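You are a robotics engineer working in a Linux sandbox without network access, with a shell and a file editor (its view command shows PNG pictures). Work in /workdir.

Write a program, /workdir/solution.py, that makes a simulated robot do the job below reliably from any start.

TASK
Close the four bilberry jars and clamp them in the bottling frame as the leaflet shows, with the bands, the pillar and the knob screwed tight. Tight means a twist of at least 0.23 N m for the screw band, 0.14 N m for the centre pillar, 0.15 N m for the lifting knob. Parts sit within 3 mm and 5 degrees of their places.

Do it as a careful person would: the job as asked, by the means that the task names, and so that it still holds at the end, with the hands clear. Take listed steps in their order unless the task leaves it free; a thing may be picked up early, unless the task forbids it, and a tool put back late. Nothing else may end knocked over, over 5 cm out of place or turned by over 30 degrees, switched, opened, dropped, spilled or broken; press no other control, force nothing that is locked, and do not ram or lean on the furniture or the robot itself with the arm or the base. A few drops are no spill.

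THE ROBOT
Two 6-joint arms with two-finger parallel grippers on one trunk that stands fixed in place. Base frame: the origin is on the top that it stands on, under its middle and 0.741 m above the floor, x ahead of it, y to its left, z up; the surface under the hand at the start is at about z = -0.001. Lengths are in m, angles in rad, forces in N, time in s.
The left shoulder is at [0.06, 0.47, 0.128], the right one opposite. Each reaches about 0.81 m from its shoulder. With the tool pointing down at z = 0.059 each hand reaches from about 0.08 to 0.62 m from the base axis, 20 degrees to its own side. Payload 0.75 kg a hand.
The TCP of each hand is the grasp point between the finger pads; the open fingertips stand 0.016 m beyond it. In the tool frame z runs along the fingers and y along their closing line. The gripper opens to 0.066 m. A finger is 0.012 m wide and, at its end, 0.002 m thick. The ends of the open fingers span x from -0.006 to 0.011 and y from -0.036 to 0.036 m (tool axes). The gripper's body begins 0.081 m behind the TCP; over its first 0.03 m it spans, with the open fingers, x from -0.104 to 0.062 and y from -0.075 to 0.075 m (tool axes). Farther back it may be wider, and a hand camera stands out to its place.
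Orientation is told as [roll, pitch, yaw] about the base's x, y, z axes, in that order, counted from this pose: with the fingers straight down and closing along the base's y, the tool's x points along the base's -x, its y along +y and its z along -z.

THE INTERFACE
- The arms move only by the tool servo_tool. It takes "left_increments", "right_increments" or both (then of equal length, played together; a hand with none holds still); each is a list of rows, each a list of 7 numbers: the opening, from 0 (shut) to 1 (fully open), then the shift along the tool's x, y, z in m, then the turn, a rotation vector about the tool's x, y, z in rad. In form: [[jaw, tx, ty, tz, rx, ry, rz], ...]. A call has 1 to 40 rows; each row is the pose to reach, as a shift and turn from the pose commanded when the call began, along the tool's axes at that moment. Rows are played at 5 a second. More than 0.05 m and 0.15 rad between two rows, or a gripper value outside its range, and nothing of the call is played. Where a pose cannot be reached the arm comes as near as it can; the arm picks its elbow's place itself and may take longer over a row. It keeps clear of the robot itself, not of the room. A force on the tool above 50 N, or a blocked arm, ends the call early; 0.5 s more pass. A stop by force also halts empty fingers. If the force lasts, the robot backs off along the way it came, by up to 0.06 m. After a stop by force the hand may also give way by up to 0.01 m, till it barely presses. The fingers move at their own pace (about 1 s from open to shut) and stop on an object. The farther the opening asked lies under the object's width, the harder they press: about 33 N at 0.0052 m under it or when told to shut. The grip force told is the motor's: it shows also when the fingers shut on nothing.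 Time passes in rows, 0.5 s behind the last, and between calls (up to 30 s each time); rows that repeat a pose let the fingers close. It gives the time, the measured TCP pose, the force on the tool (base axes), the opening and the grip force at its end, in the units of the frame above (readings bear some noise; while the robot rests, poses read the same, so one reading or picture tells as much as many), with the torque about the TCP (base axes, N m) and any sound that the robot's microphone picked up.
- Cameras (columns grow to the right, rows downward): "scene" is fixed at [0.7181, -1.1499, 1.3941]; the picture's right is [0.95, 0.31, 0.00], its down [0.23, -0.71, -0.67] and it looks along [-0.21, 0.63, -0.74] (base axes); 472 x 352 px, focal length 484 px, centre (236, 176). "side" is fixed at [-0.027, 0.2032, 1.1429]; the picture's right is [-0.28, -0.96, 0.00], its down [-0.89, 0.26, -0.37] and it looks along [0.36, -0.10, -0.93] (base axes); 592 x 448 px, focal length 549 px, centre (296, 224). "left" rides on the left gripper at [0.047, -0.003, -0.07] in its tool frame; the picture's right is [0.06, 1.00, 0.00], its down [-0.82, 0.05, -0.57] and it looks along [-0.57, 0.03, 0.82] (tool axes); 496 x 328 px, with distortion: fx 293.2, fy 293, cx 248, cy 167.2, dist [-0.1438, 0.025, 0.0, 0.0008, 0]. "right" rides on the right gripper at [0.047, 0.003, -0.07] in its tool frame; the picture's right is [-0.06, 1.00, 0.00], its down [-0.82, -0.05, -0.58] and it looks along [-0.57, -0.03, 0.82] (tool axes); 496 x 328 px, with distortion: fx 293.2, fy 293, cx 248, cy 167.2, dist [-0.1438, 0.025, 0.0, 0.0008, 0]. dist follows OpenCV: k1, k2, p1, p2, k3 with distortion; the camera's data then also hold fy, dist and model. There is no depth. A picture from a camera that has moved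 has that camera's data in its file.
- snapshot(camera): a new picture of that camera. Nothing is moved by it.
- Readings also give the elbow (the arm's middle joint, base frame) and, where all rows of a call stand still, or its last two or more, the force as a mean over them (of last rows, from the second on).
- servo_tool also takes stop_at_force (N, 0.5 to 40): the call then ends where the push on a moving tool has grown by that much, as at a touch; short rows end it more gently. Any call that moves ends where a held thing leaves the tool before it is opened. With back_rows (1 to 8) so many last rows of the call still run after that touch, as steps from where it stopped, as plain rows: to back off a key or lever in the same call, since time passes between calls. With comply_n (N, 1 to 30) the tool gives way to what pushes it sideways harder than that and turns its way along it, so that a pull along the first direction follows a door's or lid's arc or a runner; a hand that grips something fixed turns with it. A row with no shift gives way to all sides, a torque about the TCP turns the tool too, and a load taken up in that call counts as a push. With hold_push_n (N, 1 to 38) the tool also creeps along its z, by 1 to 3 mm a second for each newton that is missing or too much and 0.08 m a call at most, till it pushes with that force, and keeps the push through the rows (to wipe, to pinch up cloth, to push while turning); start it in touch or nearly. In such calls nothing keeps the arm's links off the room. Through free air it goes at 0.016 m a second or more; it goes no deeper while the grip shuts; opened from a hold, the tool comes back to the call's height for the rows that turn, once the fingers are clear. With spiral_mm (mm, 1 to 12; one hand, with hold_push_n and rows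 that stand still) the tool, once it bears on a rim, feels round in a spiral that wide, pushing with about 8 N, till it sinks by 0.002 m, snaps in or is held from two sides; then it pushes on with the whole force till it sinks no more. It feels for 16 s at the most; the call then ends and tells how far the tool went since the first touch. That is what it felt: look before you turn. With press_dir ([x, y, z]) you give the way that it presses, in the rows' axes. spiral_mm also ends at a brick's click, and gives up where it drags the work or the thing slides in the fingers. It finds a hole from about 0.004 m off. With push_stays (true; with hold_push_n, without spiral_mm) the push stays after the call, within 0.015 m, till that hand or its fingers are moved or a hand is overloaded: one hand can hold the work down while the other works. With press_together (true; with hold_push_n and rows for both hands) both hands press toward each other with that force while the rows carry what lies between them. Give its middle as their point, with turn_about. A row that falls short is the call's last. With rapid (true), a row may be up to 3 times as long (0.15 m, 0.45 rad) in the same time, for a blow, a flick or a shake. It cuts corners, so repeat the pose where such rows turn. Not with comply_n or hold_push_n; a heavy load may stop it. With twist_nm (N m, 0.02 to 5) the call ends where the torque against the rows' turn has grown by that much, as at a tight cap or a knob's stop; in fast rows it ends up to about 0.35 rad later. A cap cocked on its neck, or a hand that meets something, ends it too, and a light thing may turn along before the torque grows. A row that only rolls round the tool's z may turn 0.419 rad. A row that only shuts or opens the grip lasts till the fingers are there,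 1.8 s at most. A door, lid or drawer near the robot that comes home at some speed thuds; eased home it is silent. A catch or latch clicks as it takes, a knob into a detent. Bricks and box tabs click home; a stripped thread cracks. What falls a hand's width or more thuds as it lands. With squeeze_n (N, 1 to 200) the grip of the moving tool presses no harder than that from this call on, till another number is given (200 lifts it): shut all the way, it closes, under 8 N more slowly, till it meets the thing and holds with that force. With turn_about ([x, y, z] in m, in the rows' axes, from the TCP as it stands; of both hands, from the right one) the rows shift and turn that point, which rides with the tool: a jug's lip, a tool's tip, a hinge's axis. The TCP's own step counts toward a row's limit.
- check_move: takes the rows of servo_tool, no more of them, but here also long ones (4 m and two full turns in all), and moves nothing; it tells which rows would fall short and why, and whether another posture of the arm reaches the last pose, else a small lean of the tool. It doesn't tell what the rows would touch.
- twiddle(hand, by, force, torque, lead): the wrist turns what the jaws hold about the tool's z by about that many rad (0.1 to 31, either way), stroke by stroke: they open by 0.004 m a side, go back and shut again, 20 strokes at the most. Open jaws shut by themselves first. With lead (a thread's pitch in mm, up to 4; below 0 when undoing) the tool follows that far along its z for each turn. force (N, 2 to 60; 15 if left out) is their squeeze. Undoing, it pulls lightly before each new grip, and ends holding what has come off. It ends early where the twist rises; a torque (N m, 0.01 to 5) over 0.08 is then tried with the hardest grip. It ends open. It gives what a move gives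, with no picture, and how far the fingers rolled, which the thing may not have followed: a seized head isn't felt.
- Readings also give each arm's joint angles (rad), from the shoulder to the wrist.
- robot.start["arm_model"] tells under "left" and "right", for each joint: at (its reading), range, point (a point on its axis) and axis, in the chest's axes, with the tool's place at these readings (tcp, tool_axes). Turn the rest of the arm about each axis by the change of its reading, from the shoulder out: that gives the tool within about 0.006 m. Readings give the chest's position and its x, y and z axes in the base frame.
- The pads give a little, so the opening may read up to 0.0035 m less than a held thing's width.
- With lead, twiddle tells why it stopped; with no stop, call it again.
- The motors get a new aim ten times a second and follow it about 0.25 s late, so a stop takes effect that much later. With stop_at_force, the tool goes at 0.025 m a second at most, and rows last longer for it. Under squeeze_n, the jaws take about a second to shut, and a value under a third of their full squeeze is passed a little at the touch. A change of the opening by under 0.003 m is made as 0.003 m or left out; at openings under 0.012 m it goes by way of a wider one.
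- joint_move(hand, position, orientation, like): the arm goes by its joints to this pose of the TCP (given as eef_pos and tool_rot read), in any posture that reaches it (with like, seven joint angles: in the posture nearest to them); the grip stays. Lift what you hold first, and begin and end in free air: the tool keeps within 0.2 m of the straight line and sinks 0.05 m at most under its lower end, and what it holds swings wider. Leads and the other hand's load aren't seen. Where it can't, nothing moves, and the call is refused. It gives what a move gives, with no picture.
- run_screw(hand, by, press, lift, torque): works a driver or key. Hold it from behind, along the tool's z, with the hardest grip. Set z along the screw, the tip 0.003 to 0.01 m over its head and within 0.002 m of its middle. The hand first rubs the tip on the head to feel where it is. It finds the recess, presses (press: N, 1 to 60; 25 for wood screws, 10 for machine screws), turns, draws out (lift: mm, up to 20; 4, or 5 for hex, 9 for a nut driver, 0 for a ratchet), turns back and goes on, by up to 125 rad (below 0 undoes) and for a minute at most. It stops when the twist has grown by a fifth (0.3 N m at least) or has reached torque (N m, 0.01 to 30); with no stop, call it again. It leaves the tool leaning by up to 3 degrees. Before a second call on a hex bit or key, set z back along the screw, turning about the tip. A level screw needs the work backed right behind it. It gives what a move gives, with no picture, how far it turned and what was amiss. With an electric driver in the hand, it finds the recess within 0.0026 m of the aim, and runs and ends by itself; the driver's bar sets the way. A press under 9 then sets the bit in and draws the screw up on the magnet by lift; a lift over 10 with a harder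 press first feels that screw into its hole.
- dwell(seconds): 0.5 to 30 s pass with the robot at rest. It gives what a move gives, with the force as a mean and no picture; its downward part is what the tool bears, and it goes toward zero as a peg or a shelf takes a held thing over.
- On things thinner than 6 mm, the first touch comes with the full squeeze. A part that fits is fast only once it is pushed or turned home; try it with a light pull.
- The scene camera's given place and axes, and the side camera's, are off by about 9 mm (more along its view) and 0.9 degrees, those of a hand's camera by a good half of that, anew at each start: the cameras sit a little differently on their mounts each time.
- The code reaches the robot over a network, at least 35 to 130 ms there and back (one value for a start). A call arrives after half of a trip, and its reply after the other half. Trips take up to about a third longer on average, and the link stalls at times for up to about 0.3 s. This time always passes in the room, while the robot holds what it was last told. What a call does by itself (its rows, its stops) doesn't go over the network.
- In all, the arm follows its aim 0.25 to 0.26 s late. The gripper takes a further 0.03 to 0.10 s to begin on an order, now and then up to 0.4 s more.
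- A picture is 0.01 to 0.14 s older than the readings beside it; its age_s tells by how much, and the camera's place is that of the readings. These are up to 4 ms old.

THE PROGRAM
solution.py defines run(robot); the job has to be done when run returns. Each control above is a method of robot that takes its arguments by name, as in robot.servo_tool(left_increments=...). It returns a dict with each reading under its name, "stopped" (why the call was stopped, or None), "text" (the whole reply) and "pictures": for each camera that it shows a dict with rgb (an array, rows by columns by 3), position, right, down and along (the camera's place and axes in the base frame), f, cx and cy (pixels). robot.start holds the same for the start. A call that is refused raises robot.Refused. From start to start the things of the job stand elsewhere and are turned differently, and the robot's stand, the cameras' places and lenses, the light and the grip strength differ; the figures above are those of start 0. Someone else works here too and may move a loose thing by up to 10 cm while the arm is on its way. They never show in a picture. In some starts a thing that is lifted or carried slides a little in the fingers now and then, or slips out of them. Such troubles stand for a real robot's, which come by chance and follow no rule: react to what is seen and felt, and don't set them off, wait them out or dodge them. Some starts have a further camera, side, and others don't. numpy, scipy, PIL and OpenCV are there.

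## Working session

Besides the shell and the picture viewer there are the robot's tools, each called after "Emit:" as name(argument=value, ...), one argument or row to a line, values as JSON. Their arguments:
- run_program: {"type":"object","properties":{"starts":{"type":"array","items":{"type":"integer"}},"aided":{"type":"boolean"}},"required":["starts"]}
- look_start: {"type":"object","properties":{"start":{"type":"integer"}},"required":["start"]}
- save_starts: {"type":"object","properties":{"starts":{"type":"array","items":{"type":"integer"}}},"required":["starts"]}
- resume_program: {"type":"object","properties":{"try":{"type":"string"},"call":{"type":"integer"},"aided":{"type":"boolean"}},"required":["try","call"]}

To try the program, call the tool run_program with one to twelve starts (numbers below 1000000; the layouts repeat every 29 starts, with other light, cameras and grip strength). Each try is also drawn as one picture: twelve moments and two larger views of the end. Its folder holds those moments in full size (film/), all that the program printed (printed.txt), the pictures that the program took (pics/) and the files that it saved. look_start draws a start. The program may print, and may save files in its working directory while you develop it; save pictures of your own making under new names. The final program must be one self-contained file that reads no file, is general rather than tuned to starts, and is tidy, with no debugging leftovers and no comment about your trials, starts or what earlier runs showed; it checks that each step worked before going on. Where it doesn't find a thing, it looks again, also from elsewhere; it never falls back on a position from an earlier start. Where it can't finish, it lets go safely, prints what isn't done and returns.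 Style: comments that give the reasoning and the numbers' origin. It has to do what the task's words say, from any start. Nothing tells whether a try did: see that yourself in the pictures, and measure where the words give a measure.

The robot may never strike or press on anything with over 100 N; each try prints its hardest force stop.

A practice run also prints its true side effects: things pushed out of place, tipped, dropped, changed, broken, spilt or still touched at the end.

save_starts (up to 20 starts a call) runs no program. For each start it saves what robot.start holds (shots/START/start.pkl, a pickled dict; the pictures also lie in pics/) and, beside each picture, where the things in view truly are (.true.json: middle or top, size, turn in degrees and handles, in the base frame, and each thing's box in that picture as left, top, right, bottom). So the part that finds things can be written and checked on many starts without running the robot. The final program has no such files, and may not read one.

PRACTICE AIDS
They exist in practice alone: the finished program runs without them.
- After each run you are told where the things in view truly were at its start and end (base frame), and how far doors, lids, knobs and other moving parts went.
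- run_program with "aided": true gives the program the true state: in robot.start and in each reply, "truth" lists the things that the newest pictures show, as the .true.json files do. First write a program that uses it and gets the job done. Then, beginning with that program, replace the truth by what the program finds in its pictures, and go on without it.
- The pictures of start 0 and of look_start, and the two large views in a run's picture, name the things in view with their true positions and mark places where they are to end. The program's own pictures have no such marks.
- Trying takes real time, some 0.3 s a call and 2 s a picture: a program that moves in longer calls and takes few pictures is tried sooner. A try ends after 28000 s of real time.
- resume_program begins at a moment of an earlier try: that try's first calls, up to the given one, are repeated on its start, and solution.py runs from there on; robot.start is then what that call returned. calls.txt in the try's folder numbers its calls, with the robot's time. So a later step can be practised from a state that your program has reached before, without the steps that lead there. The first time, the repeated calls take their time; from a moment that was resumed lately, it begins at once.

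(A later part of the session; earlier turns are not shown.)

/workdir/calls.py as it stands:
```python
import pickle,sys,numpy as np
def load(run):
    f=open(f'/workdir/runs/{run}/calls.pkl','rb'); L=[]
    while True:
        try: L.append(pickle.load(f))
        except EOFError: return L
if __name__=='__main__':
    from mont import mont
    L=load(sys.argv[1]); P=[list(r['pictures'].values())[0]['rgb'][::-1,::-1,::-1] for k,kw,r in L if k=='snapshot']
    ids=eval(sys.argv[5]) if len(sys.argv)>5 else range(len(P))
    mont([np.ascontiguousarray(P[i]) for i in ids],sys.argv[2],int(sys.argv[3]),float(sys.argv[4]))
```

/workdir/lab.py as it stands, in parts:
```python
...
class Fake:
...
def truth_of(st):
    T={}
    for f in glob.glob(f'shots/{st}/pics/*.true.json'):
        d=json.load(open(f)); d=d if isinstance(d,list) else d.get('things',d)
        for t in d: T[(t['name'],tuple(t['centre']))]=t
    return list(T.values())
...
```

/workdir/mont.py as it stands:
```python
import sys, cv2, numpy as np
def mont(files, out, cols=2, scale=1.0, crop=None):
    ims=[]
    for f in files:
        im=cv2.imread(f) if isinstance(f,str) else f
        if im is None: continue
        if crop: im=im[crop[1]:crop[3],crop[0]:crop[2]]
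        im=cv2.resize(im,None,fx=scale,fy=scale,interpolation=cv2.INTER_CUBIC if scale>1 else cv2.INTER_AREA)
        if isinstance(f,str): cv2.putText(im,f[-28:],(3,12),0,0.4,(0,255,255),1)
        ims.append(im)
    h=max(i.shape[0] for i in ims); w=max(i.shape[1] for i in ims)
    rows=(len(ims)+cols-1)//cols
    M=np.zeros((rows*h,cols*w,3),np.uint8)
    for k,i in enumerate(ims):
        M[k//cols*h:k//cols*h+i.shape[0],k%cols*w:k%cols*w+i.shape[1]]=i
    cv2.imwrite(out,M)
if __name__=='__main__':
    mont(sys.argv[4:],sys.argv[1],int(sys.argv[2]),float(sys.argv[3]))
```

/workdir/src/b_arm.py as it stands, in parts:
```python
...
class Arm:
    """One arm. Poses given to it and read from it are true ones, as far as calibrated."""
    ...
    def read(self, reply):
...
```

```bash
cd /workdir && cat src/e_calib.py src/f_find.py src/g_scene.py; cat x/dev.py x/e4.py; cat /tmp/t.py
```

```text
# ----------------------------------------------------------------------------------------
# Calibrating the arms
# ----------------------------------------------------------------------------------------


def carried(offset):
    """Turns a shift and turn about one point into the same motion about a point `offset` away."""
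    matrix = np.eye(6)
    matrix[:3, 3:] = np.cross(np.eye(3), offset).T
    return matrix


class Calibration:
    """Adjusts the arms' errors, the table's height and the places of things that were seen
    from several poses, until all sightings agree (a bundle adjustment)."""

    # How large each unknown is expected to be. The tool is told to be off by 2 to 6 degrees
    # in all, a hand camera by about 5 mm and half a degree, the table by up to 1 cm.
    ARM = np.array([0.02, 0.01, 0.01, 0.05, 0.035, 0.035] + [0.004] * 3 + [0.008] * 3 + [0.007] * 6)
    WOBBLE = np.array([0.0003] * 3 + [0.001] * 3)
    TABLE = 0.01

    def __init__(self, arms):
        self.arms, self.table = arms, 0.0
        self.evidence = []  # pairs of a sighting and the thing that it shows; None for fingers

    def add_fingers(self, view):
        sighting = Sighting(view, Thing(Fingers(view.width), view.tcp, view.tool), self.ARM[12:])
        if sighting.support > 0.6:
            self.evidence.append((sighting, None))

    def solve(self, patiences=(30, 10, 3, 1, 1)):
        views = list(dict.fromkeys(sighting.view for sighting, _ in self.evidence))
        things = list(dict.fromkeys(thing for _, thing in self.evidence if thing))
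        sizes = [[self.TABLE]] + [self.ARM] * len(self.arms) + [self.WOBBLE] * len(views)
        sizes += [[0.05, 0.05, 0, 0, 0, 0.1 * bool(thing.shape.sides)] for thing in things]
        scale = np.concatenate(sizes)
        slots = dict(zip([self, *self.arms, *views, *things],
                         np.split(np.arange(len(scale)), np.cumsum([len(size) for size in sizes]))))
        for patience in patiences:
            state = np.concatenate([[self.table], *(arm.errors for arm in self.arms),
                                    *(view.wobble for view in views), np.zeros(6 * len(things))]) / scale
            stiffness = np.ones(len(scale))
            for view in views:  # a view that fits badly may stray, and so pulls little
                stiffness[slots[view]] = 1 / (1 + (state[slots[view]] ** 2).sum() / (30 * patience))
            matrix, pull = np.diag(stiffness), stiffness * state
            for sighting, thing in self.evidence:
                used, motions = self.motions(sighting.view, thing, slots)
                shown = thing or Thing(None, sighting.view.tcp, sighting.view.tool)
                misses, slopes, weights = sighting.equations(shown, patience)
                slopes = slopes @ motions * scale[used]
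                matrix[np.ix_(used, used)] += (slopes.T * weights) @ slopes
                pull[used] += (slopes.T * weights) @ misses
            step = -np.linalg.solve(matrix, pull) * scale
            self.table += step[0]
            for arm in self.arms:
                arm.errors = arm.errors + step[slots[arm]]
            for view in views:
                view.wobble = view.wobble + step[slots[view]]
                view.update()
            for thing in things:
                moved = thing.moved(step[slots[thing]])
                thing.top, thing.axes = moved.top + step[0] * UP, moved.axes

    def motions(self, view, thing, slots):
        """The unknowns that bear on a sighting, and how each moves the thing against the camera."""
        top = thing.top if thing else view.tcp
        mount = -carried(top - view.eye) @ np.kron(np.eye(2), view.tool)
        if not thing:
            return slots[view.arm][12:], mount
        tool, foot = -carried(top - view.tcp), -carried(top - view.arm.links.shoulder)
        joints = tool @ view.arm.links.jacobian(view.angles)
        return (np.concatenate([slots[self], slots[view.arm], slots[view], slots[thing]]),
                np.hstack([np.eye(6)[:, 2:3], joints, foot, mount, tool, np.eye(6)]))


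# ----------------------------------------------------------------------------------------
# Finding things on the table
# ----------------------------------------------------------------------------------------

CELL = 0.004
# Maps of the table cover what the two arms can reach.
GRID = np.stack(np.meshgrid(np.arange(-0.25, 0.85, CELL), np.arange(-0.85, 0.95, CELL), [0.0], indexing="ij"), -1)[:, :, 0]


def ramp(value, low, high):
    return np.clip((value - low) / (high - low), 0, 1)


def mean_within(values, inner, outer):
    """The mean of a map over a ring round each cell."""
    span = np.arange(-int(outer / CELL) - 1, int(outer / CELL) + 2) * CELL
    radius = np.hypot(span, span[:, None])
    kernel = ramp(radius, outer + CELL / 2, outer - CELL / 2) * ramp(radius, inner - CELL, inner)
    return cv2.filter2D(values, -1, kernel / kernel.sum())


def tints(image):
    """Red and blue against green, as logarithms, which shade and exposure hardly change."""
    levels = np.log(image + 8)
    return levels[..., 0] - levels[..., 1], levels[..., 2] - levels[..., 1]


class Colours:
    """How much each pixel of a view looks like the table or like each kind of part, 0 to 1.

    The table is the one large surface that lacks red. The limits for the parts lie between
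    their own tints (red, blue): berries (0.3, 0.25), rubber (0.5, -0.2), brass (0.2, -0.7),
    and those of the things beside them: wood (0.17, -0.17), steel and paper (0.05, 0).
    """

    def __init__(self, view, table_tint):
        red, blue = tints(view.image)
        table_red, table_blue = table_tint
        self.table = ramp(red, 0.25 * table_red, 0.6 * table_red) * ramp(abs(blue - table_blue), 0.25, 0.15)
        # Pale and dark things stand out best in red, against the table's own level near by.
        level = np.log(view.image[..., 0] + 8)
        ground = cv2.blur(level * self.table, (91, 91)) / (cv2.blur(self.table, (91, 91)) + 1e-6)
        grey = ramp(red, 0.3, 0.2) * ramp(blue, -0.35, -0.2)
        steel = ramp(level - ground, 0.1, 0.35) * grey * (1 - self.table)
        self.like = {
            FRAME: steel, PLATE: steel, PILLAR: steel,
            JAR: ramp(np.minimum(red, blue + 0.05), 0.08, 0.22),
            RING: ramp(red, 0.22, 0.4) * ramp(blue, 0.1, 0) * ramp(red + blue, -0.2, 0),
            DISC: ramp(level - ground, 0.08, 0.3) * ramp(red, 0.06, -0.04) * grey,
            BAND: ramp(blue, -0.2, -0.4) * ramp(red + blue, -0.05, -0.25),
            KNOB: ramp(level - red - ground + table_red, -0.15, -0.45) * grey * (1 - self.table) * ramp(blue, 0.35, 0.2),
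        }


# The radii (mm) between which a part's top shows its colour, and how deep under the top.
FACES = {FRAME: (0, 100, 0), JAR: (0, 14, 6), RING: (19, 24, 0), DISC: (0, 21, 0), BAND: (17, 26, 3),
         PILLAR: (0, 9, 0), PLATE: (0, 85, 19), KNOB: (0, 17, 3)}


def table_tint(views):
    """The table's tint in one camera: the middle one among all pixels that lack red."""
    red, blue = tints(np.array([view.image[::8, ::8] for view in views]))
    lacking = red < 0.6 * np.percentile(red, 5)
    return np.median(red[lacking]), np.median(blue[lacking])


def candidates(shape, height, views, count):
    """The places where, over all views, a part's colour shows on its face and not round it."""
    inner, outer, depth = np.array(FACES[shape]) * MM
    points = GRID + (height - depth) * UP
    total, weights = np.zeros((2, *GRID.shape[:2])), 0.0
    for view in views:
        weight = view.shows(points) / (1 + (norm(points - view.eye) / 0.5) ** 4)
        pixels = view.project(points)
        total += weight * [sample(view.colours.like[shape], pixels), sample(view.colours.table, pixels)]
        weights = weights + weight
    colour, table = total / (weights + 0.05)
    score = mean_within(colour, inner, outer) - mean_within(colour, 1.2 * outer + 0.008, 1.5 * outer + 0.012)
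    score *= ramp(mean_within(table, outer, outer + 0.06), 0.03, 0.15)
    peaks = (score == ndimage.maximum_filter(score, int(2 * outer / CELL) + 1)) & (score > 0.08)
    order = np.argsort(-score[peaks])[:count]
    return [(Thing(shape, place + height * UP), value) for place, value in zip(GRID[peaks][order], score[peaks][order])]


PARTS = {JAR: 4, RING: 4, DISC: 4, BAND: 4, PILLAR: 1, PLATE: 1, KNOB: 1}
PEG_TOP = 0.0275  # of a ring on its peg, over the table


def standing(shift, turn=0.0, rise=MM):
    """The spread of a guess for a thing that stands upright."""
    return np.array([shift, shift, rise, 0, 0, turn])


def coloured_share(view, thing):
    """How much of a part's top shows its colour."""
    inner, outer, depth = FACES[thing.shape]
    outline = circle((inner + outer) / 2)[0]
    points = thing.at(np.column_stack([outline, np.full(len(outline), -depth)]) * MM)
    shown = view.shows(points)
    return sample(view.colours.like[thing.shape], view.project(points)[None])[0] @ shown / max(shown.sum(), 1)


class Scene:
    """What is known of the table: the frame, the parts and the room that is free."""

    def __init__(self, arms):
        self.calibration = Calibration(arms)
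        self.frame, self.loose, self.fitted, self.rack = None, [], [], []
        self.room = None

    @property
    def table(self):
        return self.calibration.table

    def things(self, but=()):
        return [thing for thing in [self.frame] + self.loose + self.fitted + self.rack if thing and thing not in but]

    def tall(self, but=()):
        return [thing for thing in self.things(but) if thing.shape in (JAR, PILLAR)]

    def calibrate(self, views):
        """Calibrates one arm on its fingers and on the frame. Tells whether that was found."""
        calibration = self.calibration
        for view in views[1::4]:
            calibration.add_fingers(view)
        self.adjust(views)
        # An uncalibrated camera is up to 6 degrees off, and so some 4 cm at the frame.
        spread = [0.012, 0.012, 0.015, 0.035, 0.035, 0.5]
        for guess, _ in candidates(FRAME, self.table + FRAME.height, views, 3):
            deck = guess.at(FRAME.edges(UP)[0])
            for view in sorted(views, key=lambda view: -view.shows(deck).mean())[:4]:
                first = Sighting(view, guess, spread)
                if first.support > 0.7 and first.seen > 0.5:
                    self.take_frame(first.thing, views)
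                    return True
        return False

    def take_frame(self, seen, views):
        if not self.frame:
            self.frame = Thing(FRAME, [*seen.top[:2], self.table + FRAME.height], about_z(yaw_of(seen.axes)))
        # Both arms have to call the same side of the square its front.
        turn = yaw_of(self.frame.axes) - yaw_of(seen.axes)
        guess = Thing(FRAME, seen.top, about_z(turn - wrap(turn, np.pi / 2) + yaw_of(seen.axes)))
        left = list(views)
        for spread in ([0.015] * 3 + [0.035] * 3, [0.004] * 3 + [0.01] * 3):
            for sighting in [Sighting(view, guess, spread) for view in left]:
                if sighting.support > 0.7 and sighting.seen > 0.3:
                    self.calibration.evidence.append((sighting, self.frame))
                    left.remove(sighting.view)
            self.adjust(views)
            guess = self.frame

    def adjust(self, views):
        self.calibration.solve()
        for view in views:
            view.update()

    def confirm(self, guess, views):
        """Fits a guess in the nearest views. Returns its merit, the thing and the good sightings."""
        others, turns = self.tall(), bool(guess.shape.sides)
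        near = sorted((view for view in views if view.shows(guess.top, others)),
                      key=lambda view: norm(view.eye - guess.top))[:5]
        rough = [Sighting(view, guess, standing(0.004, 0.5 * turns), others) for view in near[:3]]
        best = max(rough, key=lambda sighting: sighting.support * min(sighting.seen, 0.8), default=None)
        if not best or best.support < 0.55:
            return 0.0, guess, []
        thing = Thing(guess.shape, [*best.thing.top[:2], guess.top[2]], best.thing.axes)
        sightings = [Sighting(view, thing, standing(0.002, 0.06 * turns), others) for view in near]
        # A drawing or a lid at another height shows at another place in each view.
        merits = [s.support * ramp(norm(s.thing.top - thing.top) / norm(s.view.eye - thing.top), 0.025, 0.012)
                  for s in sightings]
        seen = np.array([s.seen for s in sightings])
        return merits @ seen / (seen.sum() + 0.15), thing, [s for s, m in zip(sightings, merits) if m * s.seen > 0.45]

    def find(self, shape, views, count):
        """Adds the likeliest parts of a kind that are not known yet; returns their sightings."""
        found = []
        for height in [shape.height] + [PEG_TOP] * (shape is RING):
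            for guess, colour in candidates(shape, self.table + height, views, 12):
                if self.vacant(guess) and colour > 0.2:
                    merit, thing, sightings = self.confirm(guess, views)
                    log('cand', shape.name, thing.top, colour, merit, len(sightings))
                    if merit > 0.55:
                        found.append((merit + 0.3 * colour, thing, sightings))
        evidence = []
        for _, thing, sightings in sorted(found, key=lambda entry: -entry[0]):
            if count and self.vacant(thing):
                self.loose.append(thing)
                evidence += [(sighting, thing) for sighting in sightings]
                count -= 1
        return evidence

    def vacant(self, guess):
        return all(thing.gap(guess.top) > 0.005 for thing in self.things(but=self.rack))

    def map_room(self, views):
        """Maps the distance to whatever else stands there: all that is neither table nor a part."""
        table, other = np.zeros((2, *GRID.shape[:2]), bool)
        points = GRID + self.table * UP
        for view in views:
            shown = view.shows(points)
            bare = sample(cv2.erode(view.colours.table, np.ones((3, 3))), view.project(points)) > 0.5
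            table |= shown & bare
            strange = shown & ~bare
            strange[strange] = ~np.any([thing.hides(points[strange], view.eye, 0.01) for thing in self.things()], 0)
            other |= strange
        for thing in self.things():
            table |= thing.gap(points) < 0
        other = ndimage.binary_opening(other & ~table, iterations=2)
        # What no view shows goes with whichever of the two lies nearer.
        taken = ndimage.distance_transform_edt(~other) < ndimage.distance_transform_edt(~table)
        self.room = (ndimage.distance_transform_edt(~taken) - ndimage.distance_transform_edt(taken)) * CELL


# ---- dev logging ----
import pickle as _pk
np.set_printoptions(precision=4,suppress=True,linewidth=200)
class Rec:
    def __init__(s,robot):
        s._r=robot; s.start=robot.start; s.Refused=robot.Refused; s.f=open('calls.pkl','wb'); s.n=0; s.last=robot.start; _pk.dump(('start',{},robot.start),s.f)
    def __getattr__(s,k):
        def f(**kw):
            s.n+=1
            try: r=getattr(s._r,k)(**kw)
            except s.Refused as e:
                _pk.dump((k,kw,{'refused':str(e)}),s.f); s.f.flush(); print('REFUSED',k,e); raise
            _pk.dump((k,kw,r),s.f); s.f.flush(); s.last=r
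            ex=[l for l in r['text'].split('\n') if not l.startswith(('left_','right_','chest','time','taken')) and 'joints allow' not in l]
            if ex: print('   [%d %s]'%(s.n,k),*ex)
            return r
        return f
def run(robot):
    robot=Rec(robot)
    arms=[Arm(robot,'left'),Arm(robot,'right')]
    def go(a,az,r,z,lean,dy):
        az=-a.side*az; p=a.links.shoulder*[1,1,0]+[r*np.cos(az),r*np.sin(az),z]; R=tool_axes(az-a.side*dy,lean)
        if not a.reaches(p,R): print('no',az,r); return
        a.swing(p,R); print(a.name,np.round((a.tcp-p)*1e3,1),np.round(rotation_vector(a.axes@R.T)*1e3))
    for a in arms: go(a,0.3,0.2,0.3,-0.1,0)
    for a in arms:
        for az in ([-0.7] if a.side>0 else [])+[-0.2,0.3,0.8,1.3,1.85]:
            go(a,az,0.2,0.3,-0.15,0); robot.snapshot(camera=a.name)
        for P in [(1.15,0.38,0.26,0,1.0),(1.0,0.42,0.26,0,0.2),(0.9,0.42,0.26,0.1,-0.6),(0.9,0.42,0.26,0,-1.4),(1.0,0.42,0.24,-0.1,-2.3)]:
            go(a,*P); robot.snapshot(camera=a.name)
        go(a,0.0,0.2,0.3,-0.1,0)
        print(a.lag.state.T)
exec(open('lab.py').read())
ims=[]
for st in list(RUNS)[int(sys.argv[1])::2]:
    t0=time.time(); arms,V=views_of(RUNS[st]); coloured(arms,V); S=Scene(arms); LOG.clear()
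    ok=[S.calibrate([v for v in V if v.arm is a]) for a in arms]; S.adjust(V); o=[]
    for sh in (JAR,RING,BAND,DISC,PLATE,KNOB,PILLAR):
        S.calibration.evidence+=S.find(sh,V,PARTS[sh]); S.adjust(V)
        c=sorted([l for l in LOG if l[1]==sh.name],key=lambda l:-l[4]-.3*l[3])[max(PARTS[sh]-1,0):PARTS[sh]+1]; o.append(sh.name.split()[-1][:3]+' '+' '.join('%.2f/%.2f/%d'%l[3:] for l in c))
    S.rack=[Thing(RACK,[*t.top[:2],S.table+RACK.height]) for t in S.loose if t.shape is RING]; S.map_room(V)
    T0=true_things(st,0); miss=[(t.shape.name,t.top[:2]) for t in T0 if min([norm((u.top-t.top)[:2]) for u in S.things() if u.shape is t.shape]+[1])>.015]
    ye=[np.degrees(wrap(yaw_of(u.axes)-yaw_of(t.axes),np.pi/2)) for t in T0 for u in S.things() if u.shape is t.shape and t.shape.sides and norm((u.top-t.top)[:2])<.015]
    print(st,all(ok),' | '.join(o).replace('0.','.'),np.round(ye,1),miss,round(time.time()-t0))
    im=cv2.cvtColor(np.where(S.room<0,40,np.clip(120+S.room*1000,0,255)).astype('u1'),cv2.COLOR_GRAY2BGR)
    for t,c in [(t,{JAR:(160,0,160),RING:(0,100,255),BAND:(0,220,220),DISC:(0,200,0),KNOB:(0,0,0),PILLAR:(0,0,255)}.get(t.shape,(255,120,0))) for t in S.things()[::-1]]: im[t.gap(GRID)<0]=c
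    cv2.imwrite(f'tmp/m{st:02d}.png',im[::-1,::-1])
```

```bash
cd /workdir && cat lab.py | head -80; sed -i 's|np.zeros(6 \* len(things))\]) / scale|np.zeros(6 * len(things))]) / (scale + 1e-12)|' src/e_calib.py && export OMP_NUM_THREADS=1; (python3 /tmp/t.py 0 > tmp/o0 2>&1 & python3 /tmp/t.py 1 > tmp/o1 2>&1; wait); cat tmp/o0 tmp/o1 | cut -c1-330; python3 mont.py tmp/a.png 4 1 tmp/m??.png
```

```text
# offline helpers
import glob,pickle,json,time,sys,os
exec(''.join(open(f).read() for f in sorted(glob.glob('/workdir/src/*.py'))))
from calls import load
from mont import mont
np.set_printoptions(precision=2,suppress=True,linewidth=200)
class Fake:
    def __init__(s,start): s.start=start
RUNS={**{s:f'008_start{s}' for s in (0,1,3,5,8,11,14,17,20,22,25,26)},2:'007_start2',27:'007_start27'}
def views_of(run):
    L=load(run); rb=Fake(L[0][2]); arms={n:Arm(rb,n) for n in('left','right')}; V=[]
    for k,kw,r in L[1:]:
        if k=='snapshot':
            v=View(arms[kw['camera']],r['pictures'][kw['camera']]); v.rgb=r['pictures'][kw['camera']]['rgb']; v.truth=r.get('truth'); V.append(v)
        elif 'left_eef_pos' in r:
            for a in arms.values(): a.read(r)
    return list(arms.values()),V
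def old_views():
    rb=Fake(pickle.load(open('shots/1/start.pkl','rb'))); arms={n:Arm(rb,n) for n in('left','right')}; V=[]
    for l in pickle.load(open('runs/004_start1/log.pkl','rb')):
        if l.get('pic') is None: continue
        a=arms[l['n']]; a.angles=a.links.angles(np.insert(l['q'],2,0)); a.read_pose=(np.array(l['p']),np.array(l['R'])); a.width=l['w']
        v=View(a,l['pic']); v.rgb=l['pic']['rgb']; V.append(v)
    return list(arms.values()),V
def draw(s,size=360,thing=None,pad=1.25,txt=''):
    v=s.view; t=thing or s.thing; P=v.project(t.at(s.points)); 
    if len(P)==0: return np.zeros((size,size,3),'u1')
    c=(P.max(0)+P.min(0))/2; h=max((P.max(0)-P.min(0)).max()*pad/2,12); k=size/2/h
    M=np.array([[-k,0,size/2+k*c[0]],[0,-k,size/2+k*c[1]]]); im=cv2.warpAffine(np.ascontiguousarray(v.rgb[...,::-1]),M,(size,size),flags=cv2.INTER_CUBIC)
    ok=np.ones(len(P),bool)
    if hasattr(s,'planes') and len(s.planes)==len(P): ok=(abs(s.equations(t,1)[0])<.9)&(s.clear>.25)
    for p,o in zip(P,ok): cv2.circle(im,tuple(int(x) for x in np.round(16*(M@np.r_[p,1]))),16,(0,255,0) if o else (0,0,255),-1,cv2.LINE_AA,4)
    cv2.putText(im,'%s %.2f %.2f'%(txt,s.support,s.seen),(2,12),0,.45,(0,255,255),1); return im
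def truth_of(st):
    T={}
    for f in glob.glob(f'shots/{st}/pics/*.true.json'):
        d=json.load(open(f)); d=d if isinstance(d,list) else d.get('things',d)
        for t in d: T[(t['name'],tuple(t['centre']))]=t
    return list(T.values())
SH={'bottling frame':FRAME,'bilberry jar':JAR,'sealing ring':RING,'glass disc':DISC,'screw band':BAND,'keeper plate':PLATE}
def true_things(st,table):
    return [Thing(SH[t['name']],[*t['centre'][:2],table+(0.028 if t['name']=='sealing ring' else SH[t['name']].height)],about_z(np.radians(t['yaw']))) for t in truth_of(st)]
def calib_truth(st,av=None):
    arms,V=av or views_of(RUNS[st]); C=Calibration(arms)
    for a in arms:
        for v in [v for v in V if v.arm is a][1:8:3]: C.add_fingers(v)
    C.solve(); T=true_things(st,0.0); fr=[t for t in T if t.shape is FRAME][0]; done=set()
    for sp in ([.015,.015,.015,.03,.03,.04],[.004]*3+[.01]*3):
        for v in V:
            v.update()
            if v in done: continue
            s=Sighting(v,fr,sp)
            if s.support>.7 and s.seen>.3: C.evidence.append((s,fr)); done.add(v)
        C.solve()
    for v in V: v.update()
    for t in T:
        if t is not fr: t.top[2]+=C.table
    return arms,V,C,T,fr
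def rim_ids(s):
    sh=s.thing.shape; P=s.points/MM; ids=np.zeros(len(P),int); best=np.full(len(P),1e9); up=abs(s.tangents[:,2])>.5
    for i,((o,_),d,h) in enumerate(sh.rims):
        e=norm(P[:,None,:2]-o).min(1)+abs(P[:,2]+d)+up*100; ids[e<best]=i; best=np.minimum(e,best)
    for i,((o,_),a,b) in enumerate(sh.walls):
        e=norm(P[:,None,:2]-o).min(1)+(~up)*100; ids[e<best]=i+len(sh.rims); best=np.minimum(e,best)
    out=np.where(up[:,None],unit(P*[1,1,0]),np.cross(s.tangents,UP)); return ids,out
def analyse(Cs,base=[1e-6]*6,lens=[1e-6]*3,link=1e-6,wob=None,zs=1e-6,show=True,pat=.7,armsd=None,grip=[1e-6]*6,dh=1e-6,common=[1e-6]*6):
    # one linear step with extra unknowns, shapes shared by all calibrations
    idx={}; sc=[]; st=[]
    def slot(k,s,v=None):
        if k not in idx: idx[k]=np.arange(len(sc),len(sc)+len(s)); sc.extend(s); st.extend(np.zeros(len(s)) if v is None else v)
        return idx[k]
    rows=[]
    for C in Cs:
        for s,t in C.evidence:
            v=s.view; a=v.arm; sl={C:slot(C,[.01],[C.table]),a:slot(a,C.ARM if armsd is None else armsd,a.errors),v:slot(v,C.WOBBLE if wob is None else wob,v.wobble)}
            if t: sl[t]=slot(t,[.05,.05,zs,1e-6,1e-6,.1 if t.shape.sides else 1e-6])
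            u,M=C.motions(v,t,sl); m,J,w=s.equations(t or Thing(None,v.tcp,v.tool),1e9); U=[u]; A=[J@M]
            if t:
                U.append(slot((a,'base'),base)); A.append(-J@carried(t.top-a.links.shoulder))
                el,wr,tc,_,_=a.links.chain(v.angles); U.append(slot((a,'link'),[link]*2)); A.append(-J[:,:3]@unit(np.array([el-a.links.shoulder,wr-el])).T)
0 True jar .64/.71/4 .50/.00/0 | rin .63/.78/4 .42/.69/4 | ban .82/.87/3 .25/.00/0 | dis .85/.63/4 .70/.41/1 | pla .86/.93/4 .56/.00/0 | kno .96/.90/5 .52/.00/0 | pil .95/.74/5 .75/.00/0 [ 0.5 -0.3 -0.4  0.3  0.3] [] 14
3 True jar .56/.51/4 .57/.00/0 | rin .71/.79/4 .57/.64/4 | ban .61/.59/2 .39/.00/0 | dis .90/.55/4 .45/.45/2 | pla .90/.88/5 .44/.00/0 | kno .65/.84/5 .51/.00/0 | pil .72/.58/3 .79/.00/0 [-0.2 -2.4 -1.1 -1.8] [('jar', array([0.49, 0.13])), ('glass disc', array([ 0.51, -0.05]))] 14
8 True jar .49/.68/4 .30/.00/0 | rin .79/.77/4 .47/.71/4 | ban .65/.95/5 .47/.00/0 | dis .94/.63/5 .39/.55/1 | pla .89/.93/5 .50/.00/0 | kno .84/.86/5 .56/.00/0 | pil .72/.00/0 .71/.00/0 [-0.1  0.7 -1.3  1.1  0.7] [] 14
14 True jar .47/.64/3 .51/.00/0 | rin .81/.71/5 .44/.57/3 | ban .65/.93/5 .27/.00/0 | dis .98/.61/5 .29/.22/0 | pla .90/.91/5 .48/.00/0 | kno .84/.84/5 .37/.00/0 | pil .83/.68/5 .68/.00/0 [ 0.7 -0.1 -0.3 -1.2  0.6] [] 15
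20 True jar .53/.58/3 .46/.00/0 | rin .72/.79/5 .47/.65/4 | ban .40/.92/5 .47/.00/0 | dis .95/.53/5 .58/.00/0 | pla .91/.92/5 .50/.00/0 | kno .95/.90/5 .47/.00/0 | pil .91/.73/5 .66/.00/0 [-0.7  3.1 -1.7 -1.8 -2.6] [('glass disc', array([0.12, 0.01]))] 15
25 True jar .27/.53/1 .44/.00/0 | rin .56/.72/3 .38/.75/4 | ban .78/.96/5 .50/.00/0 | dis .94/.54/4 .45/.51/2 | pla .88/.90/3 .54/.00/0 | kno .93/.88/5 .50/.00/0 | pil .93/.75/5 .77/.00/0 [-0.2 -2.1 -0.7  0.2] [('jar', array([0.15, 0.36])), ('glass disc', array([0.19, 0.  ]))] 15
2 True jar .68/.72/5 .54/.00/0 | rin .69/.70/5 .49/.65/4 | ban .86/.89/3 .28/.00/0 | dis .98/.65/5 .38/.49/2 | pla .91/.93/5 .46/.00/0 | kno .94/.87/5 .51/.00/0 | pil .93/.72/5 .79/.00/0 [ 0.5  0.6  1.  -0.7  3.6] [] 15
1 True jar .30/.67/4 .39/.00/0 | rin .79/.71/4 .47/.71/4 | ban .91/.92/4 .42/.00/0 | dis .97/.60/4 .48/.00/0 | pla .85/.82/1 .45/.00/0 | kno .80/.86/5 .59/.00/0 | pil .91/.74/5 .73/.00/0 [ 0.4  0.4  2.2  1.5 -0.3] [] 15
5 True jar .52/.68/5 .51/.00/0 | rin .66/.83/5 .43/.71/4 | ban .44/.92/3 .29/.00/0 | dis .98/.63/4 .69/.00/0 | pla .89/.90/3 .42/.00/0 | kno .94/.90/5 .42/.00/0 | pil .83/.73/5 .65/.00/0 [ 0.5  0.3  0.5  0.4 -0.2] [] 14
11 True jar .57/.69/5 .42/.00/0 | rin .74/.69/4 .47/.73/4 | ban .91/.92/5 .51/.00/0 | dis .81/.63/5 .28/.00/0 | pla .89/.82/4 .57/.00/0 | kno .86/.88/5 .44/.00/0 | pil .88/.67/4 .73/.00/0 [ 0.9 -0.2  0.1  1.2 -0.8] [] 15
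17 True jar .56/.63/3 .42/.00/0 | rin .66/.78/5 .52/.65/4 | ban .57/.96/5 .27/.00/0 | dis .89/.64/5 .33/.00/0 | pla .90/.91/3 .63/.00/0 | kno .94/.92/5 .41/.00/0 | pil .91/.73/5 .81/.00/0 [ 0.4 -0.3 -1.6 -0.2  1.2] [] 14
22 True jar .57/.65/5 .53/.00/0 | rin .46/.70/4 .60/.62/4 | ban .57/.93/5 .29/.00/0 | dis .88/.68/5 .25/.00/0 | pla .90/.87/5 .44/.00/0 | kno .89/.77/4 .44/.00/0 | pil .78/.00/0 .75/.00/0 [-0.6 -0.1 -1.1  1.1 -0.3] [] 15
26 True jar .60/.72/4 .42/.00/0 | rin .74/.79/5 .49/.65/4 | ban .69/.95/5 .24/.00/0 | dis .93/.67/5 .64/.55/2 | pla .90/.89/5 .46/.00/0 | kno .75/.88/5 .45/.37/0 | pil .92/.75/5 .77/.00/0 [ 0.1  0.7 -0.6  0.6  1.6] [] 15
27 True jar .62/.59/2 .47/.00/0 | rin .76/.82/5 .38/.54/3 | ban .63/.94/5 .42/.00/0 | dis .61/.00/0 .60/.00/0 | pla .88/.90/3 .55/.00/0 | kno .88/.86/5 .46/.00/0 | pil .71/.72/5 .65/.00/0 [ 0.8  0.5  1.1  0.8 -0.1] [('glass disc', array([-0.11,  0.04]))] 15
```

View /workdir/tmp/a.png

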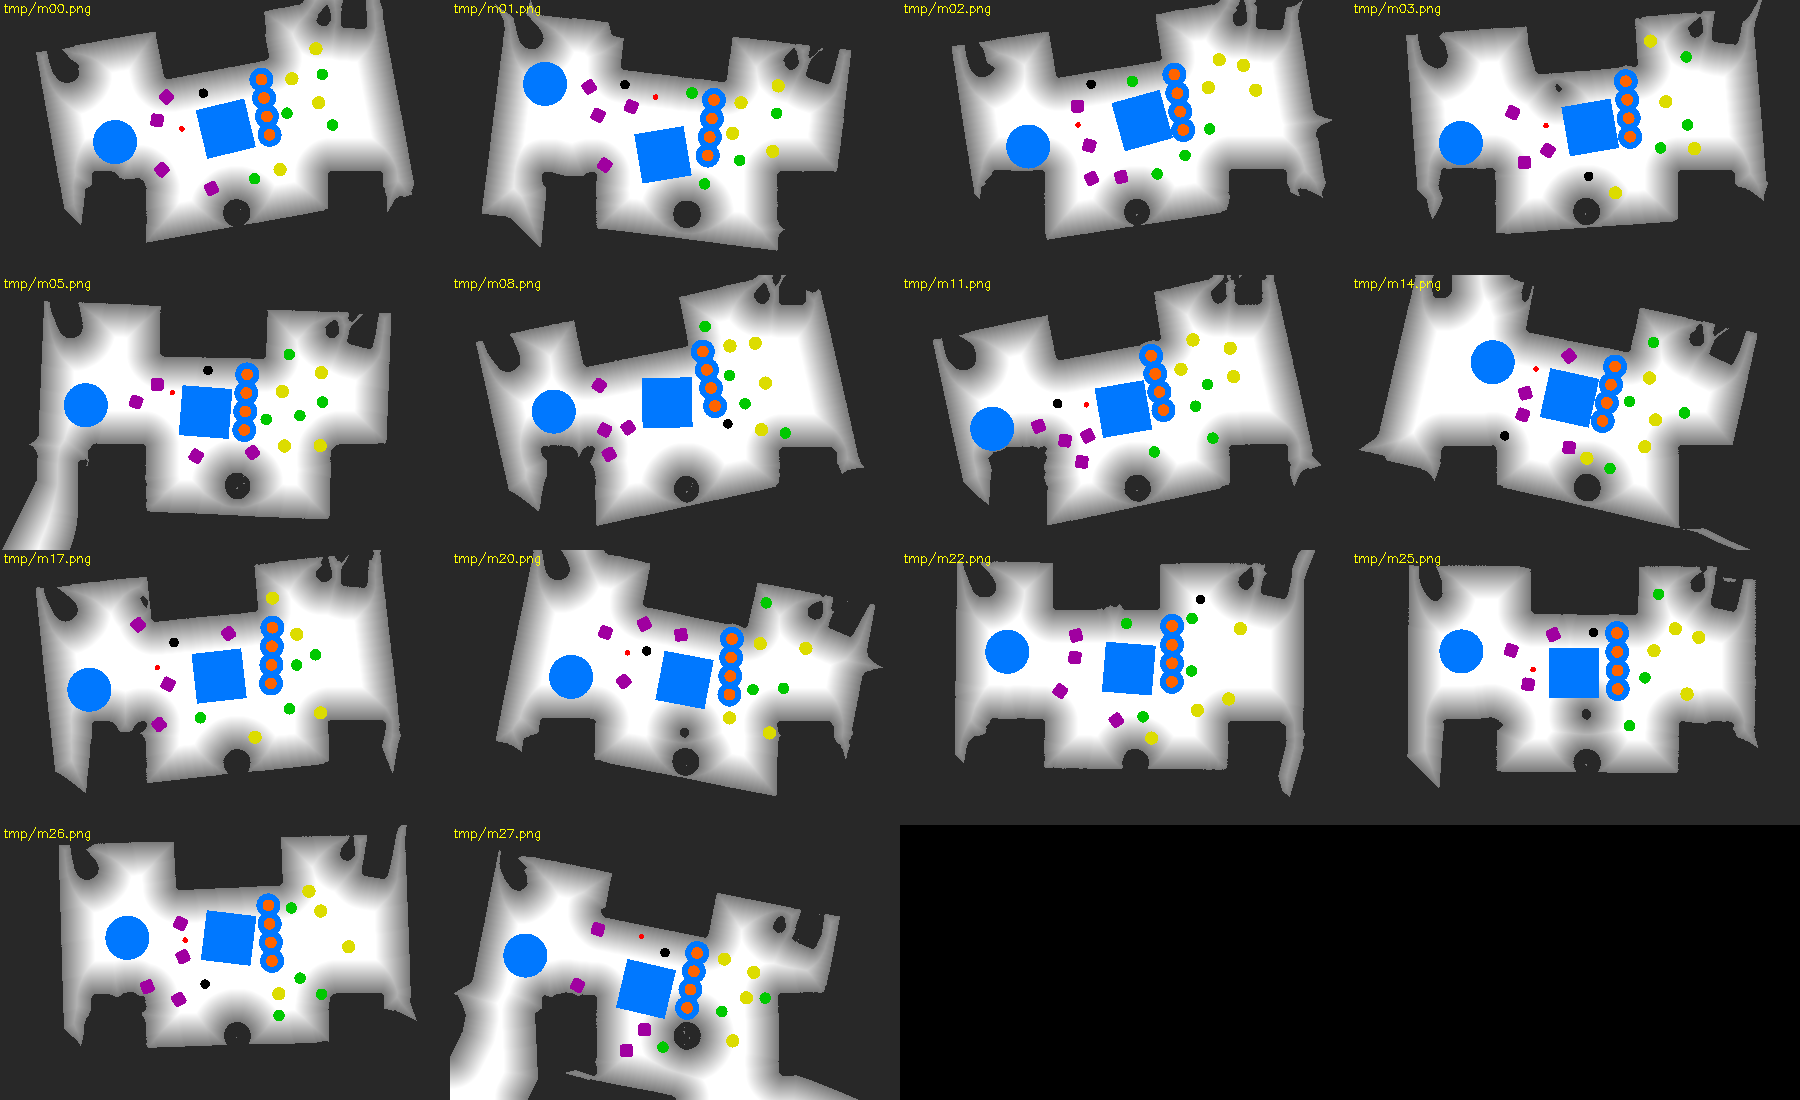

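```bash
cd /workdir && python3 -c "
import scipy,numpy,sys;print(scipy.__version__,numpy.__version__,sys.version)
exec(open('lab.py').read())
rb=Fake(pickle.load(open('shots/1/start.pkl','rb')));a=Arm(rb,'left');print(a.links.lengths*1000,a.links.low,a.links.high)
print(truth_of(1)[:2])
for t in truth_of(1): print(t['name'],t['centre'],t.get('size'),t.get('yaw'))
"; sed -n 120,147p lab.py; cat calls.py mont.py mk.sh; ls runs/008_start1; tail -5 runs/008_start1/calls.txt
```

```text
1.16.1 2.3.5 3.13.15 (main, Aug  5 2026, 12:25:43) [GCC 15.3.0]
[305.89 300.01 199.81] [-3.05 -1.62 -0.16 -3.05 -1.83 -3.05] [3.05 1.42 2.91 3.05 2.2  3.05]
[{'name': 'bottling frame', 'centre': [0.236, 0.095, 0.018], 'size': [0.2, 0.2, 0.046], 'yaw': -171.0, 'tilt': 0, 'foot_top_z': [-0.005, 0.041], 'box': [56, -19, 316, 74]}, {'name': 'bilberry jar', 'centre': [0.396, 0.354, 0.036], 'size': [0.052, 0.052, 0.081], 'yaw': -115.0, 'tilt': 0, 'foot_top_z': [-0.005, 0.076], 'box': [392, 87, 480, 165]}]
bottling frame [0.236, 0.095, 0.018] [0.2, 0.2, 0.046] -171.0
bilberry jar [0.396, 0.354, 0.036] [0.052, 0.052, 0.081] -115.0
sealing ring [0.233, -0.083, 0.021] [0.047, 0.047, 0.004] -97.0
glass disc [0.119, -0.07, 0.001] [0.046, 0.046, 0.012] 112.0
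bilberry jar [0.195, 0.328, 0.036] [0.052, 0.052, 0.081] 53.0
sealing ring [0.306, -0.092, 0.021] [0.047, 0.047, 0.004] -97.0
glass disc [0.213, -0.21, 0.001] [0.046, 0.046, 0.012] -129.0
bilberry jar [0.509, 0.389, 0.036] [0.052, 0.052, 0.081] 122.0
sealing ring [0.38, -0.1, 0.021] [0.047, 0.047, 0.004] -97.0
glass disc [0.482, -0.021, 0.001] [0.046, 0.046, 0.012] -20.0
bilberry jar [0.429, 0.221, 0.036] [0.052, 0.052, 0.081] 69.0
sealing ring [0.453, -0.109, 0.021] [0.047, 0.047, 0.004] -97.0
glass disc [0.399, -0.357, 0.001] [0.046, 0.046, 0.012] -169.0
keeper plate [0.522, 0.566, 0.006] [0.176, 0.176, 0.022] -168.0
screw band [0.321, -0.183, 0.005] [0.053, 0.053, 0.02] -98.0
screw band [0.249, -0.342, 0.005] [0.053, 0.053, 0.02] -133.0
        if t is not fr: t.top[0]-=.007
    T+=[Thing(KNOB,[.5096,.2475,C.table+KNOB.height]),Thing(PILLAR,[.4585,.124,C.table+PILLAR.height])]
    return arms,VV,C,T,fr
def hough(pairs,rs,ds,outline=lambda r:circle(r,48),minang=0):
    # pairs: (view,thing). mean edge agreement for each (depth, radius), near and far halves
    H=np.zeros((2,len(ds),len(rs))); N=H.copy()
    O=np.array([outline(r)[0] for r in rs]); n=outline(1)[1]; tg=np.cross(UP,np.pad(n,[(0,0),(0,1)]))
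    P=np.concatenate([np.broadcast_to(O,(len(ds),)+O.shape),np.broadcast_to(-ds[:,None,None,None],(len(ds),)+O.shape[:2]+(1,))],-1).reshape(-1,len(n),3)*MM
    for v,t in pairs:
        e=(v.eye-t.top)@t.axes; W=t.at(P); px,nn=v.normals(W,tg@t.axes.T); ag=agreement(sample(v.grooves,px),nn); ok=v.shows(W); f=(unit(e[:2]-P[...,:2])*n).sum(-1)
        for k,sg in enumerate((1,-1)):
            m=ok&(f*sg>.1); H[k]+=(ag*m).sum(1).reshape(H.shape[1:]); N[k]+=m.sum(1).reshape(H.shape[1:])
    return H/np.maximum(N,1)
def heat(H,rs,ds,k=8,txt=''):
    im=cv2.applyColorMap(np.clip(H/max(H.max(),.3)*255,0,255).astype('u1'),cv2.COLORMAP_TURBO); sx=k*(rs[1]-rs[0])*2; sy=k*(ds[1]-ds[0]); im=cv2.resize(im,None,fx=sx,fy=sy,interpolation=cv2.INTER_CUBIC)
    pk=(H==ndimage.maximum_filter(H,5))&(H>.55*H.max()); out=sorted([(round(float(H[i,j]),2),float(round(rs[j],2)),float(round(ds[i],2))) for i,j in zip(*np.nonzero(pk))])[::-1][:8]; print(txt,out)
    for j,r in enumerate(rs):
        if abs(r%5)<1e-6: cv2.putText(im,'|%d'%r,(int((j+.5)*sx)-2,10),0,.35,(255,255,255),1)
    for i,d in enumerate(ds):
        if abs(d%10)<1e-6: cv2.putText(im,'-%d'%d,(0,int((i+.5)*sy)+4),0,.35,(255,255,255),1)
    return im
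def coloured(arms,V):
    for a in arms:
        tt=table_tint([v for v in V if v.arm is a])
        for v in V:
            if v.arm is a: v.colours=Colours(v,tt)
LOG=[]
def log(*a): LOG.append(a)
import pickle,sys,numpy as np
def load(run):
    f=open(f'/workdir/runs/{run}/calls.pkl','rb'); L=[]
    while True:
        try: L.append(pickle.load(f))
        except EOFError: return L
if __name__=='__main__':
    from mont import mont
    L=load(sys.argv[1]); P=[list(r['pictures'].values())[0]['rgb'][::-1,::-1,::-1] for k,kw,r in L if k=='snapshot']
    ids=eval(sys.argv[5]) if len(sys.argv)>5 else range(len(P))
    mont([np.ascontiguousarray(P[i]) for i in ids],sys.argv[2],int(sys.argv[3]),float(sys.argv[4]))
import sys, cv2, numpy as np
def mont(files, out, cols=2, scale=1.0, crop=None):
    ims=[]
    for f in files:
        im=cv2.imread(f) if isinstance(f,str) else f
        if im is None: continue
        if crop: im=im[crop[1]:crop[3],crop[0]:crop[2]]
        im=cv2.resize(im,None,fx=scale,fy=scale,interpolation=cv2.INTER_CUBIC if scale>1 else cv2.INTER_AREA)
        if isinstance(f,str): cv2.putText(im,f[-28:],(3,12),0,0.4,(0,255,255),1)
        ims.append(im)
    h=max(i.shape[0] for i in ims); w=max(i.shape[1] for i in ims)
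    rows=(len(ims)+cols-1)//cols
    M=np.zeros((rows*h,cols*w,3),np.uint8)
    for k,i in enumerate(ims):
        M[k//cols*h:k//cols*h+i.shape[0],k%cols*w:k%cols*w+i.shape[1]]=i
    cv2.imwrite(out,M)
if __name__=='__main__':
    mont(sys.argv[4:],sys.argv[1],int(sys.argv[2]),float(sys.argv[3]))
#!/bin/bash
cat src/*.py "$@" > solution.py; python3 -m py_compile solution.py; date
calls.pkl
calls.txt
film
film.png
pics
printed.txt
solution.py
44 53.1 s servo_tool
45 53.1 s snapshot
46 55.3 s servo_tool
47 55.4 s snapshot
48 59.0 s servo_tool
```

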